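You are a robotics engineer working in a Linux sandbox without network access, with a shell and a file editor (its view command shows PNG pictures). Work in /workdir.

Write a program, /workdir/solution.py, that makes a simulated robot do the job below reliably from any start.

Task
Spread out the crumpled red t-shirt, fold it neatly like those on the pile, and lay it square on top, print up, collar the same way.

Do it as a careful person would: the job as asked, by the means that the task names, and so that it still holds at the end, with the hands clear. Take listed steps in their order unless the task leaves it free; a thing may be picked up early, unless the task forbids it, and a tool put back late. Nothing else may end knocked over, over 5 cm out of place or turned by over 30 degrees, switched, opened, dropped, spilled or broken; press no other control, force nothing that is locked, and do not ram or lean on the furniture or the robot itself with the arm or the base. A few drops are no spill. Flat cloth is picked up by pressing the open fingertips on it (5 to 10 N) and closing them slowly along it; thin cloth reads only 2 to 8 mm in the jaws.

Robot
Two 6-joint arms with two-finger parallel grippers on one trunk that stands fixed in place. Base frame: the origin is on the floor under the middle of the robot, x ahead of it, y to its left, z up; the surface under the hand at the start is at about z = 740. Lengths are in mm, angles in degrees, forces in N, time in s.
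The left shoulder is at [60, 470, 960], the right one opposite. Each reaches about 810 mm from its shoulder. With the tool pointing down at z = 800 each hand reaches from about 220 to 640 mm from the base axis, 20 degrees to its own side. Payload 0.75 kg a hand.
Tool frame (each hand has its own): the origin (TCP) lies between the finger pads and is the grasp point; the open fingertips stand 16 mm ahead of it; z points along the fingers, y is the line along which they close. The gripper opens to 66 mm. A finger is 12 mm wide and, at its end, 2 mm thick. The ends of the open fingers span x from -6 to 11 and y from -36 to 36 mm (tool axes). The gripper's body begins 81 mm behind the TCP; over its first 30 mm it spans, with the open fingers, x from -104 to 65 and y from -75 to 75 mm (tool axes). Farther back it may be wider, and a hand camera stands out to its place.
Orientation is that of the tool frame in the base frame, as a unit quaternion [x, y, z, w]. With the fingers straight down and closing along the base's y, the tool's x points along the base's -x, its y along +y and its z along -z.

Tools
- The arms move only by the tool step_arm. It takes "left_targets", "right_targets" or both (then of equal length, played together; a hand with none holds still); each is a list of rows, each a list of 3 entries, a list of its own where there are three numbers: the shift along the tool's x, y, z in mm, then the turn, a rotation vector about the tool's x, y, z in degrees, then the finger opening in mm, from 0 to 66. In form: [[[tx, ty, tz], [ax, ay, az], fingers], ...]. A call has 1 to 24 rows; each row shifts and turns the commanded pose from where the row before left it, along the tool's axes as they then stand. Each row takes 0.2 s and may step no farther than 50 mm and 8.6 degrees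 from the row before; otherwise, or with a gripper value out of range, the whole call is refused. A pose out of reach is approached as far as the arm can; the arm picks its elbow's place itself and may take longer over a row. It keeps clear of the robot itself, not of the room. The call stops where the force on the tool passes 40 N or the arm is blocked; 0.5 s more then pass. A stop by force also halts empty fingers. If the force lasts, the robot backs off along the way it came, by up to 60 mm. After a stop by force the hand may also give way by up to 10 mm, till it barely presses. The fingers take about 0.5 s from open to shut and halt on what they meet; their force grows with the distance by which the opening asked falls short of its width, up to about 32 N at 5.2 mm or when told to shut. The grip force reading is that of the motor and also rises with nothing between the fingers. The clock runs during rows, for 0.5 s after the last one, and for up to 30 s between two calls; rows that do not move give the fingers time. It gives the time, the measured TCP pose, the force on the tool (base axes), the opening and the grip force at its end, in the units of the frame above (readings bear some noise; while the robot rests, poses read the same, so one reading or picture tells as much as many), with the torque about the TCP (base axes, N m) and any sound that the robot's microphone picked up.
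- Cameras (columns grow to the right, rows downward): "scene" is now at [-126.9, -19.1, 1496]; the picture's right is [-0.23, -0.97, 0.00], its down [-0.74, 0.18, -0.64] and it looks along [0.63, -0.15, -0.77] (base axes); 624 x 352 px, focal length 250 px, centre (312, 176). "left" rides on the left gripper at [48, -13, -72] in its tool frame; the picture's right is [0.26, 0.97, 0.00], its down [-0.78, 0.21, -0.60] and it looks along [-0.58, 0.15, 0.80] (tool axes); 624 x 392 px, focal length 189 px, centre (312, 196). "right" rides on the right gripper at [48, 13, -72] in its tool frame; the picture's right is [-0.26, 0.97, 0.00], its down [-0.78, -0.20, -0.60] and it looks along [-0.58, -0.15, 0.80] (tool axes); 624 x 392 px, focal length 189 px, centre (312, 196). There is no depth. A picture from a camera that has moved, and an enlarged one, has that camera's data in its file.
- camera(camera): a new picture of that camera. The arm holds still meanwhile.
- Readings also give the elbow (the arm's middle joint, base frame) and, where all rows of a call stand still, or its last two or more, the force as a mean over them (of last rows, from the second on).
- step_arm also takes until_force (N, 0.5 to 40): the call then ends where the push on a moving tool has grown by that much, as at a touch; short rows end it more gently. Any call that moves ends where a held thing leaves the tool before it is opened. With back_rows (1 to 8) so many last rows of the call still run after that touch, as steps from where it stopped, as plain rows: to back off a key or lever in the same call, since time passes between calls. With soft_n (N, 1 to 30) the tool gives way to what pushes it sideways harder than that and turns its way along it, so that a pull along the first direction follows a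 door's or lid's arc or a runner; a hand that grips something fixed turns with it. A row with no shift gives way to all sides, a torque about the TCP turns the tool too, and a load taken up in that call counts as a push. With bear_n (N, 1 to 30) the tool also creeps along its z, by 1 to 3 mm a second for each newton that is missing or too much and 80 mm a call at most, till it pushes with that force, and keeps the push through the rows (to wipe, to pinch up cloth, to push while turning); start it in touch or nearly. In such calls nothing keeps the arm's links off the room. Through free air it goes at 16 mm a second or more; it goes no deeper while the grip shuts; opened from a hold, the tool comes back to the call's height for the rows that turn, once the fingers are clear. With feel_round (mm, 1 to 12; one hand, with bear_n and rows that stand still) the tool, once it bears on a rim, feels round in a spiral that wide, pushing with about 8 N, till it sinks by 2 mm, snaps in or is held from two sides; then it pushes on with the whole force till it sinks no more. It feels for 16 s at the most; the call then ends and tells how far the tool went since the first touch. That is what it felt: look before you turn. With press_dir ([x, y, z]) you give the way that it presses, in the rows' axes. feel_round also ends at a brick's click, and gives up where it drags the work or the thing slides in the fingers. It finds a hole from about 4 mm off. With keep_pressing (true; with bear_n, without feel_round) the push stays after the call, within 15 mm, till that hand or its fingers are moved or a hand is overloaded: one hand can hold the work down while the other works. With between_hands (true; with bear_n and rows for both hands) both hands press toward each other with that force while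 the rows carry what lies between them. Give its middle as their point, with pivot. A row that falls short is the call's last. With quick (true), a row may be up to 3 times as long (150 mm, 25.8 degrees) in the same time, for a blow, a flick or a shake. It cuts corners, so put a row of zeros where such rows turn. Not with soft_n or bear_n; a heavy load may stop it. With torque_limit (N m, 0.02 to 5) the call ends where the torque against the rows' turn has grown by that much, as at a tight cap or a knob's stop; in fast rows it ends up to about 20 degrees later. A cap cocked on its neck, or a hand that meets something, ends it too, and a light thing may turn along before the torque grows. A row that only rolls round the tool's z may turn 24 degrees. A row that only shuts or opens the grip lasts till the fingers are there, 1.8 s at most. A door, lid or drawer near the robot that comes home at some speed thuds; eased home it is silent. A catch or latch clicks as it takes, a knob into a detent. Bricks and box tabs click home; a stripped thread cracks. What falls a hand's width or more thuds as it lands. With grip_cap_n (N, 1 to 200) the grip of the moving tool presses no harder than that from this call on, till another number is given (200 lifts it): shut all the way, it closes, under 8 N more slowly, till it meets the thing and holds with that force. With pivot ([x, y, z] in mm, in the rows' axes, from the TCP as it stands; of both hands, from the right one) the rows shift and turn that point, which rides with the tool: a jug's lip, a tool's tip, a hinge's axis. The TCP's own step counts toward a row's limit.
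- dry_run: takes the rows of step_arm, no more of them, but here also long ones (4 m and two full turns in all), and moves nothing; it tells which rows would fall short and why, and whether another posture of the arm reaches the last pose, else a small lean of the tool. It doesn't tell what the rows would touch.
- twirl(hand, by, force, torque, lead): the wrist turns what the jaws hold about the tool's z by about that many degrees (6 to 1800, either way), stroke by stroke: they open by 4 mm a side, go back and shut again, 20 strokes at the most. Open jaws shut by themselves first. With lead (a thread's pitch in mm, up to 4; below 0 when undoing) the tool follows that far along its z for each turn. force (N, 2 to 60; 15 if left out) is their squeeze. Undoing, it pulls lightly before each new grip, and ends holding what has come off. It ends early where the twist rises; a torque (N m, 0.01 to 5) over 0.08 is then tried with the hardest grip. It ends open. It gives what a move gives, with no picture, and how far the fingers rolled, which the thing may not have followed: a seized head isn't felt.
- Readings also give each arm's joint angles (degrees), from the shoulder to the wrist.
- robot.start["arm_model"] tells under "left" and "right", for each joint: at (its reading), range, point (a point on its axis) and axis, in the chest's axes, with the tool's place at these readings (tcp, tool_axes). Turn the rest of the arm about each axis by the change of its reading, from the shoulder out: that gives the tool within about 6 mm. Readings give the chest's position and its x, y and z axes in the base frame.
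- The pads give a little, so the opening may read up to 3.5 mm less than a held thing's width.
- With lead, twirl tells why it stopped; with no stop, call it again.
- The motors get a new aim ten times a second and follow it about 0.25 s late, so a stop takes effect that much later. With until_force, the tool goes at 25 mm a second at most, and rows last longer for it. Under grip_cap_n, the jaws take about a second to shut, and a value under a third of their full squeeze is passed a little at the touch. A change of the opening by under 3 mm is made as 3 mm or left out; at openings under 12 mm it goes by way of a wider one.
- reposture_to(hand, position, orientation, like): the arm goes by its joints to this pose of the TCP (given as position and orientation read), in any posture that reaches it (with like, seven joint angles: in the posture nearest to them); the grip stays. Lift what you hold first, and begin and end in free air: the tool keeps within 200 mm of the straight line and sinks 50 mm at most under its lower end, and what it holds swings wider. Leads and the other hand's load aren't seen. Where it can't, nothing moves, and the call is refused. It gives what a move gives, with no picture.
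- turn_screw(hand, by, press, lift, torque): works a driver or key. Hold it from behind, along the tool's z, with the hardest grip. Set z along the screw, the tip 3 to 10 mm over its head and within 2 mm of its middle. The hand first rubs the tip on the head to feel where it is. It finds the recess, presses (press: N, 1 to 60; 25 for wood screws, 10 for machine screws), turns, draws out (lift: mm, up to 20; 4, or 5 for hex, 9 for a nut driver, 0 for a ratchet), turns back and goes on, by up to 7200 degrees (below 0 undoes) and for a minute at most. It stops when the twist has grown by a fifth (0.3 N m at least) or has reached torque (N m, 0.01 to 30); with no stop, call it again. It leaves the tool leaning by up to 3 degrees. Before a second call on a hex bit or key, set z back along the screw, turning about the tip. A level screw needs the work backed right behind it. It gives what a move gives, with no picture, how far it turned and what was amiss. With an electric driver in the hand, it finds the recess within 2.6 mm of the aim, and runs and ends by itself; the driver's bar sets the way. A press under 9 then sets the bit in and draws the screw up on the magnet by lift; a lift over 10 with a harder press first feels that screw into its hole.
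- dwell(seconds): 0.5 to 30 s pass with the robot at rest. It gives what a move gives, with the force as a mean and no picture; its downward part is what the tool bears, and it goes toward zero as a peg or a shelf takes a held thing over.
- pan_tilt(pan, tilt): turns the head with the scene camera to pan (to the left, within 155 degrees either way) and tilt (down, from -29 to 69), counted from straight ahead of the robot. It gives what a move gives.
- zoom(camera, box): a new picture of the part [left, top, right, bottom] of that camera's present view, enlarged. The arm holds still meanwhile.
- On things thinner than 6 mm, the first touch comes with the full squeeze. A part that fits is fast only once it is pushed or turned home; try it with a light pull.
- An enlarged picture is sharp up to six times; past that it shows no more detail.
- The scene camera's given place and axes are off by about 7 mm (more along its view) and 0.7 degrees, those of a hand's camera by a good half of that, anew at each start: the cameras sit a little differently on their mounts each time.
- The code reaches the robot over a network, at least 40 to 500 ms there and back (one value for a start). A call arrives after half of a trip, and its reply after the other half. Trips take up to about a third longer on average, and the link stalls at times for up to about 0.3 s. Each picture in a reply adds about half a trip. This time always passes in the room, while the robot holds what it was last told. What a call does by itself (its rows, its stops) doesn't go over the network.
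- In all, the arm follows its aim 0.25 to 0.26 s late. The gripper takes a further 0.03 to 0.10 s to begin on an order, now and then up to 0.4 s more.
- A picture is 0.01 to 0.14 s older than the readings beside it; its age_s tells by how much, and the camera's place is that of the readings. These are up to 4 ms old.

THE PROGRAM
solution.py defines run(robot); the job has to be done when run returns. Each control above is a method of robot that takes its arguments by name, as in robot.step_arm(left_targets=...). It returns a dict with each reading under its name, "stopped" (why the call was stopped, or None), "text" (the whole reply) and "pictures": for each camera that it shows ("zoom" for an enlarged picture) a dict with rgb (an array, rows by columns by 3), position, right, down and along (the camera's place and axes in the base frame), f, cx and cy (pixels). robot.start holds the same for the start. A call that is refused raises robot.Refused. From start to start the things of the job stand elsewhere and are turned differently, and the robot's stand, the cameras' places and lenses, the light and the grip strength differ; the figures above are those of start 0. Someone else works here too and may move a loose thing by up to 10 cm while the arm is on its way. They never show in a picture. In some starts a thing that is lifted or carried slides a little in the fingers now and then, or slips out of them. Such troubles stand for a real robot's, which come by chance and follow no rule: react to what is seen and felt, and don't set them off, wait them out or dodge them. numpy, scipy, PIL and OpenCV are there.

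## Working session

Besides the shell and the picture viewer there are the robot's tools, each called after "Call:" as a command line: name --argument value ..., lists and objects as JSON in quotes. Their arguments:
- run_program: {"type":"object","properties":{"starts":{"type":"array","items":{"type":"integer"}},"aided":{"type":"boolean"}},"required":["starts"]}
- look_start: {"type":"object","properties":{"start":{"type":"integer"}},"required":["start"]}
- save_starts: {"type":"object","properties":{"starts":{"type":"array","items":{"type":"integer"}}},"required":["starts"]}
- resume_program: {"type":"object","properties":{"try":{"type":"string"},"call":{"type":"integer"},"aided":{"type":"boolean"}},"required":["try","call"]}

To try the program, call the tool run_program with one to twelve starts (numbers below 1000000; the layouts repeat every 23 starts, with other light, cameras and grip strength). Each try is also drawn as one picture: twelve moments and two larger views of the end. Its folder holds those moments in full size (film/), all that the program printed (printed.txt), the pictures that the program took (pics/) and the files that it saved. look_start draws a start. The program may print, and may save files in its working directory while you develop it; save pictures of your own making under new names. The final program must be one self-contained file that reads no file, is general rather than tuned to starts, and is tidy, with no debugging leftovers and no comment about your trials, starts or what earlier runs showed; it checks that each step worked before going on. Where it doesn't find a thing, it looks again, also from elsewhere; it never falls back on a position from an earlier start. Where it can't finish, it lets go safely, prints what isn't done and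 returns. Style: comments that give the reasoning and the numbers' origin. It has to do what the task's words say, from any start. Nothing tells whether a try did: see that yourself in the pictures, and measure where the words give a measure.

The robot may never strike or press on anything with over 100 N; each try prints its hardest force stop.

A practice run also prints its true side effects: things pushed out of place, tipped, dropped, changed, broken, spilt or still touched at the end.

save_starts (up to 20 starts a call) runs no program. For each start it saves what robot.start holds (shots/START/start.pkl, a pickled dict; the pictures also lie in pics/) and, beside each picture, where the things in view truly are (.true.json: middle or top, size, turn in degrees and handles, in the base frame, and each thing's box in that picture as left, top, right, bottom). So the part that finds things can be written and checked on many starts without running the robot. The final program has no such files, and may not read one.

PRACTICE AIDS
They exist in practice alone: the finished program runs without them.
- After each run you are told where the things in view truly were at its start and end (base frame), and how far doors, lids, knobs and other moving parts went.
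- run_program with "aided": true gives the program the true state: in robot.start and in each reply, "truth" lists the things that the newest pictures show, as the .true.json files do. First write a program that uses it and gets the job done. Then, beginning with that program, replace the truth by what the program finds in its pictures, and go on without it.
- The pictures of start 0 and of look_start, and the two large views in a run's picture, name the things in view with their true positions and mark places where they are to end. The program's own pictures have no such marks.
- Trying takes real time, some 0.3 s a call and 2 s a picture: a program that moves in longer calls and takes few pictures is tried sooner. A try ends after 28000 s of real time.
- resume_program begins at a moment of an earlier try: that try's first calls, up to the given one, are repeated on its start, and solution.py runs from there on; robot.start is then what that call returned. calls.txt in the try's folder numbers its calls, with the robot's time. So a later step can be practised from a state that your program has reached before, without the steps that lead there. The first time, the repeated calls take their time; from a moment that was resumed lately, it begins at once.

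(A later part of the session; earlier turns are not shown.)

View /workdir/view/a.png

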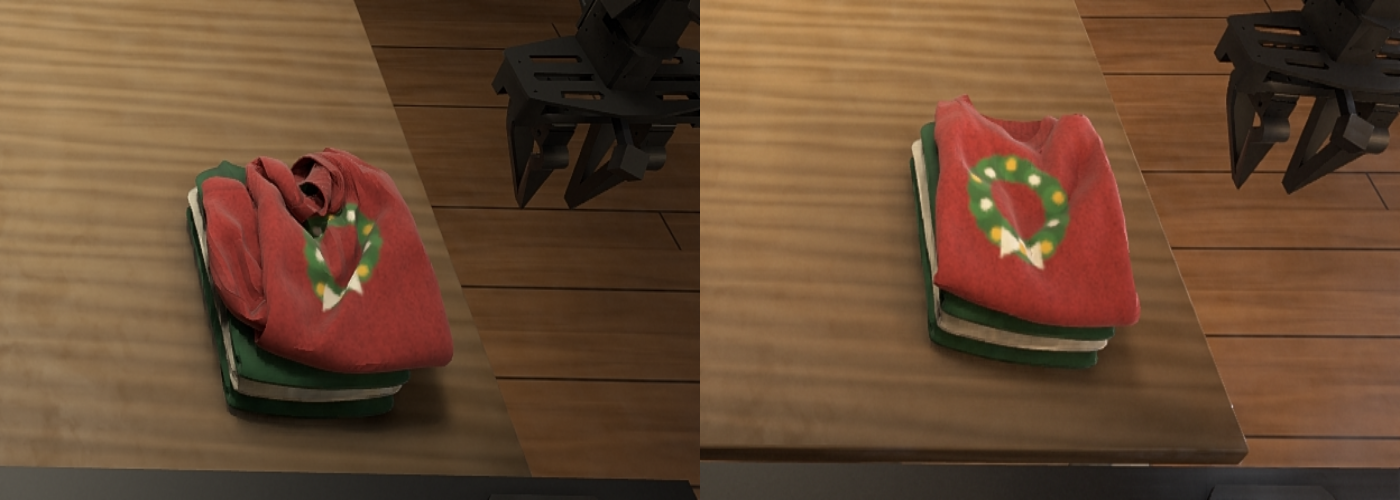

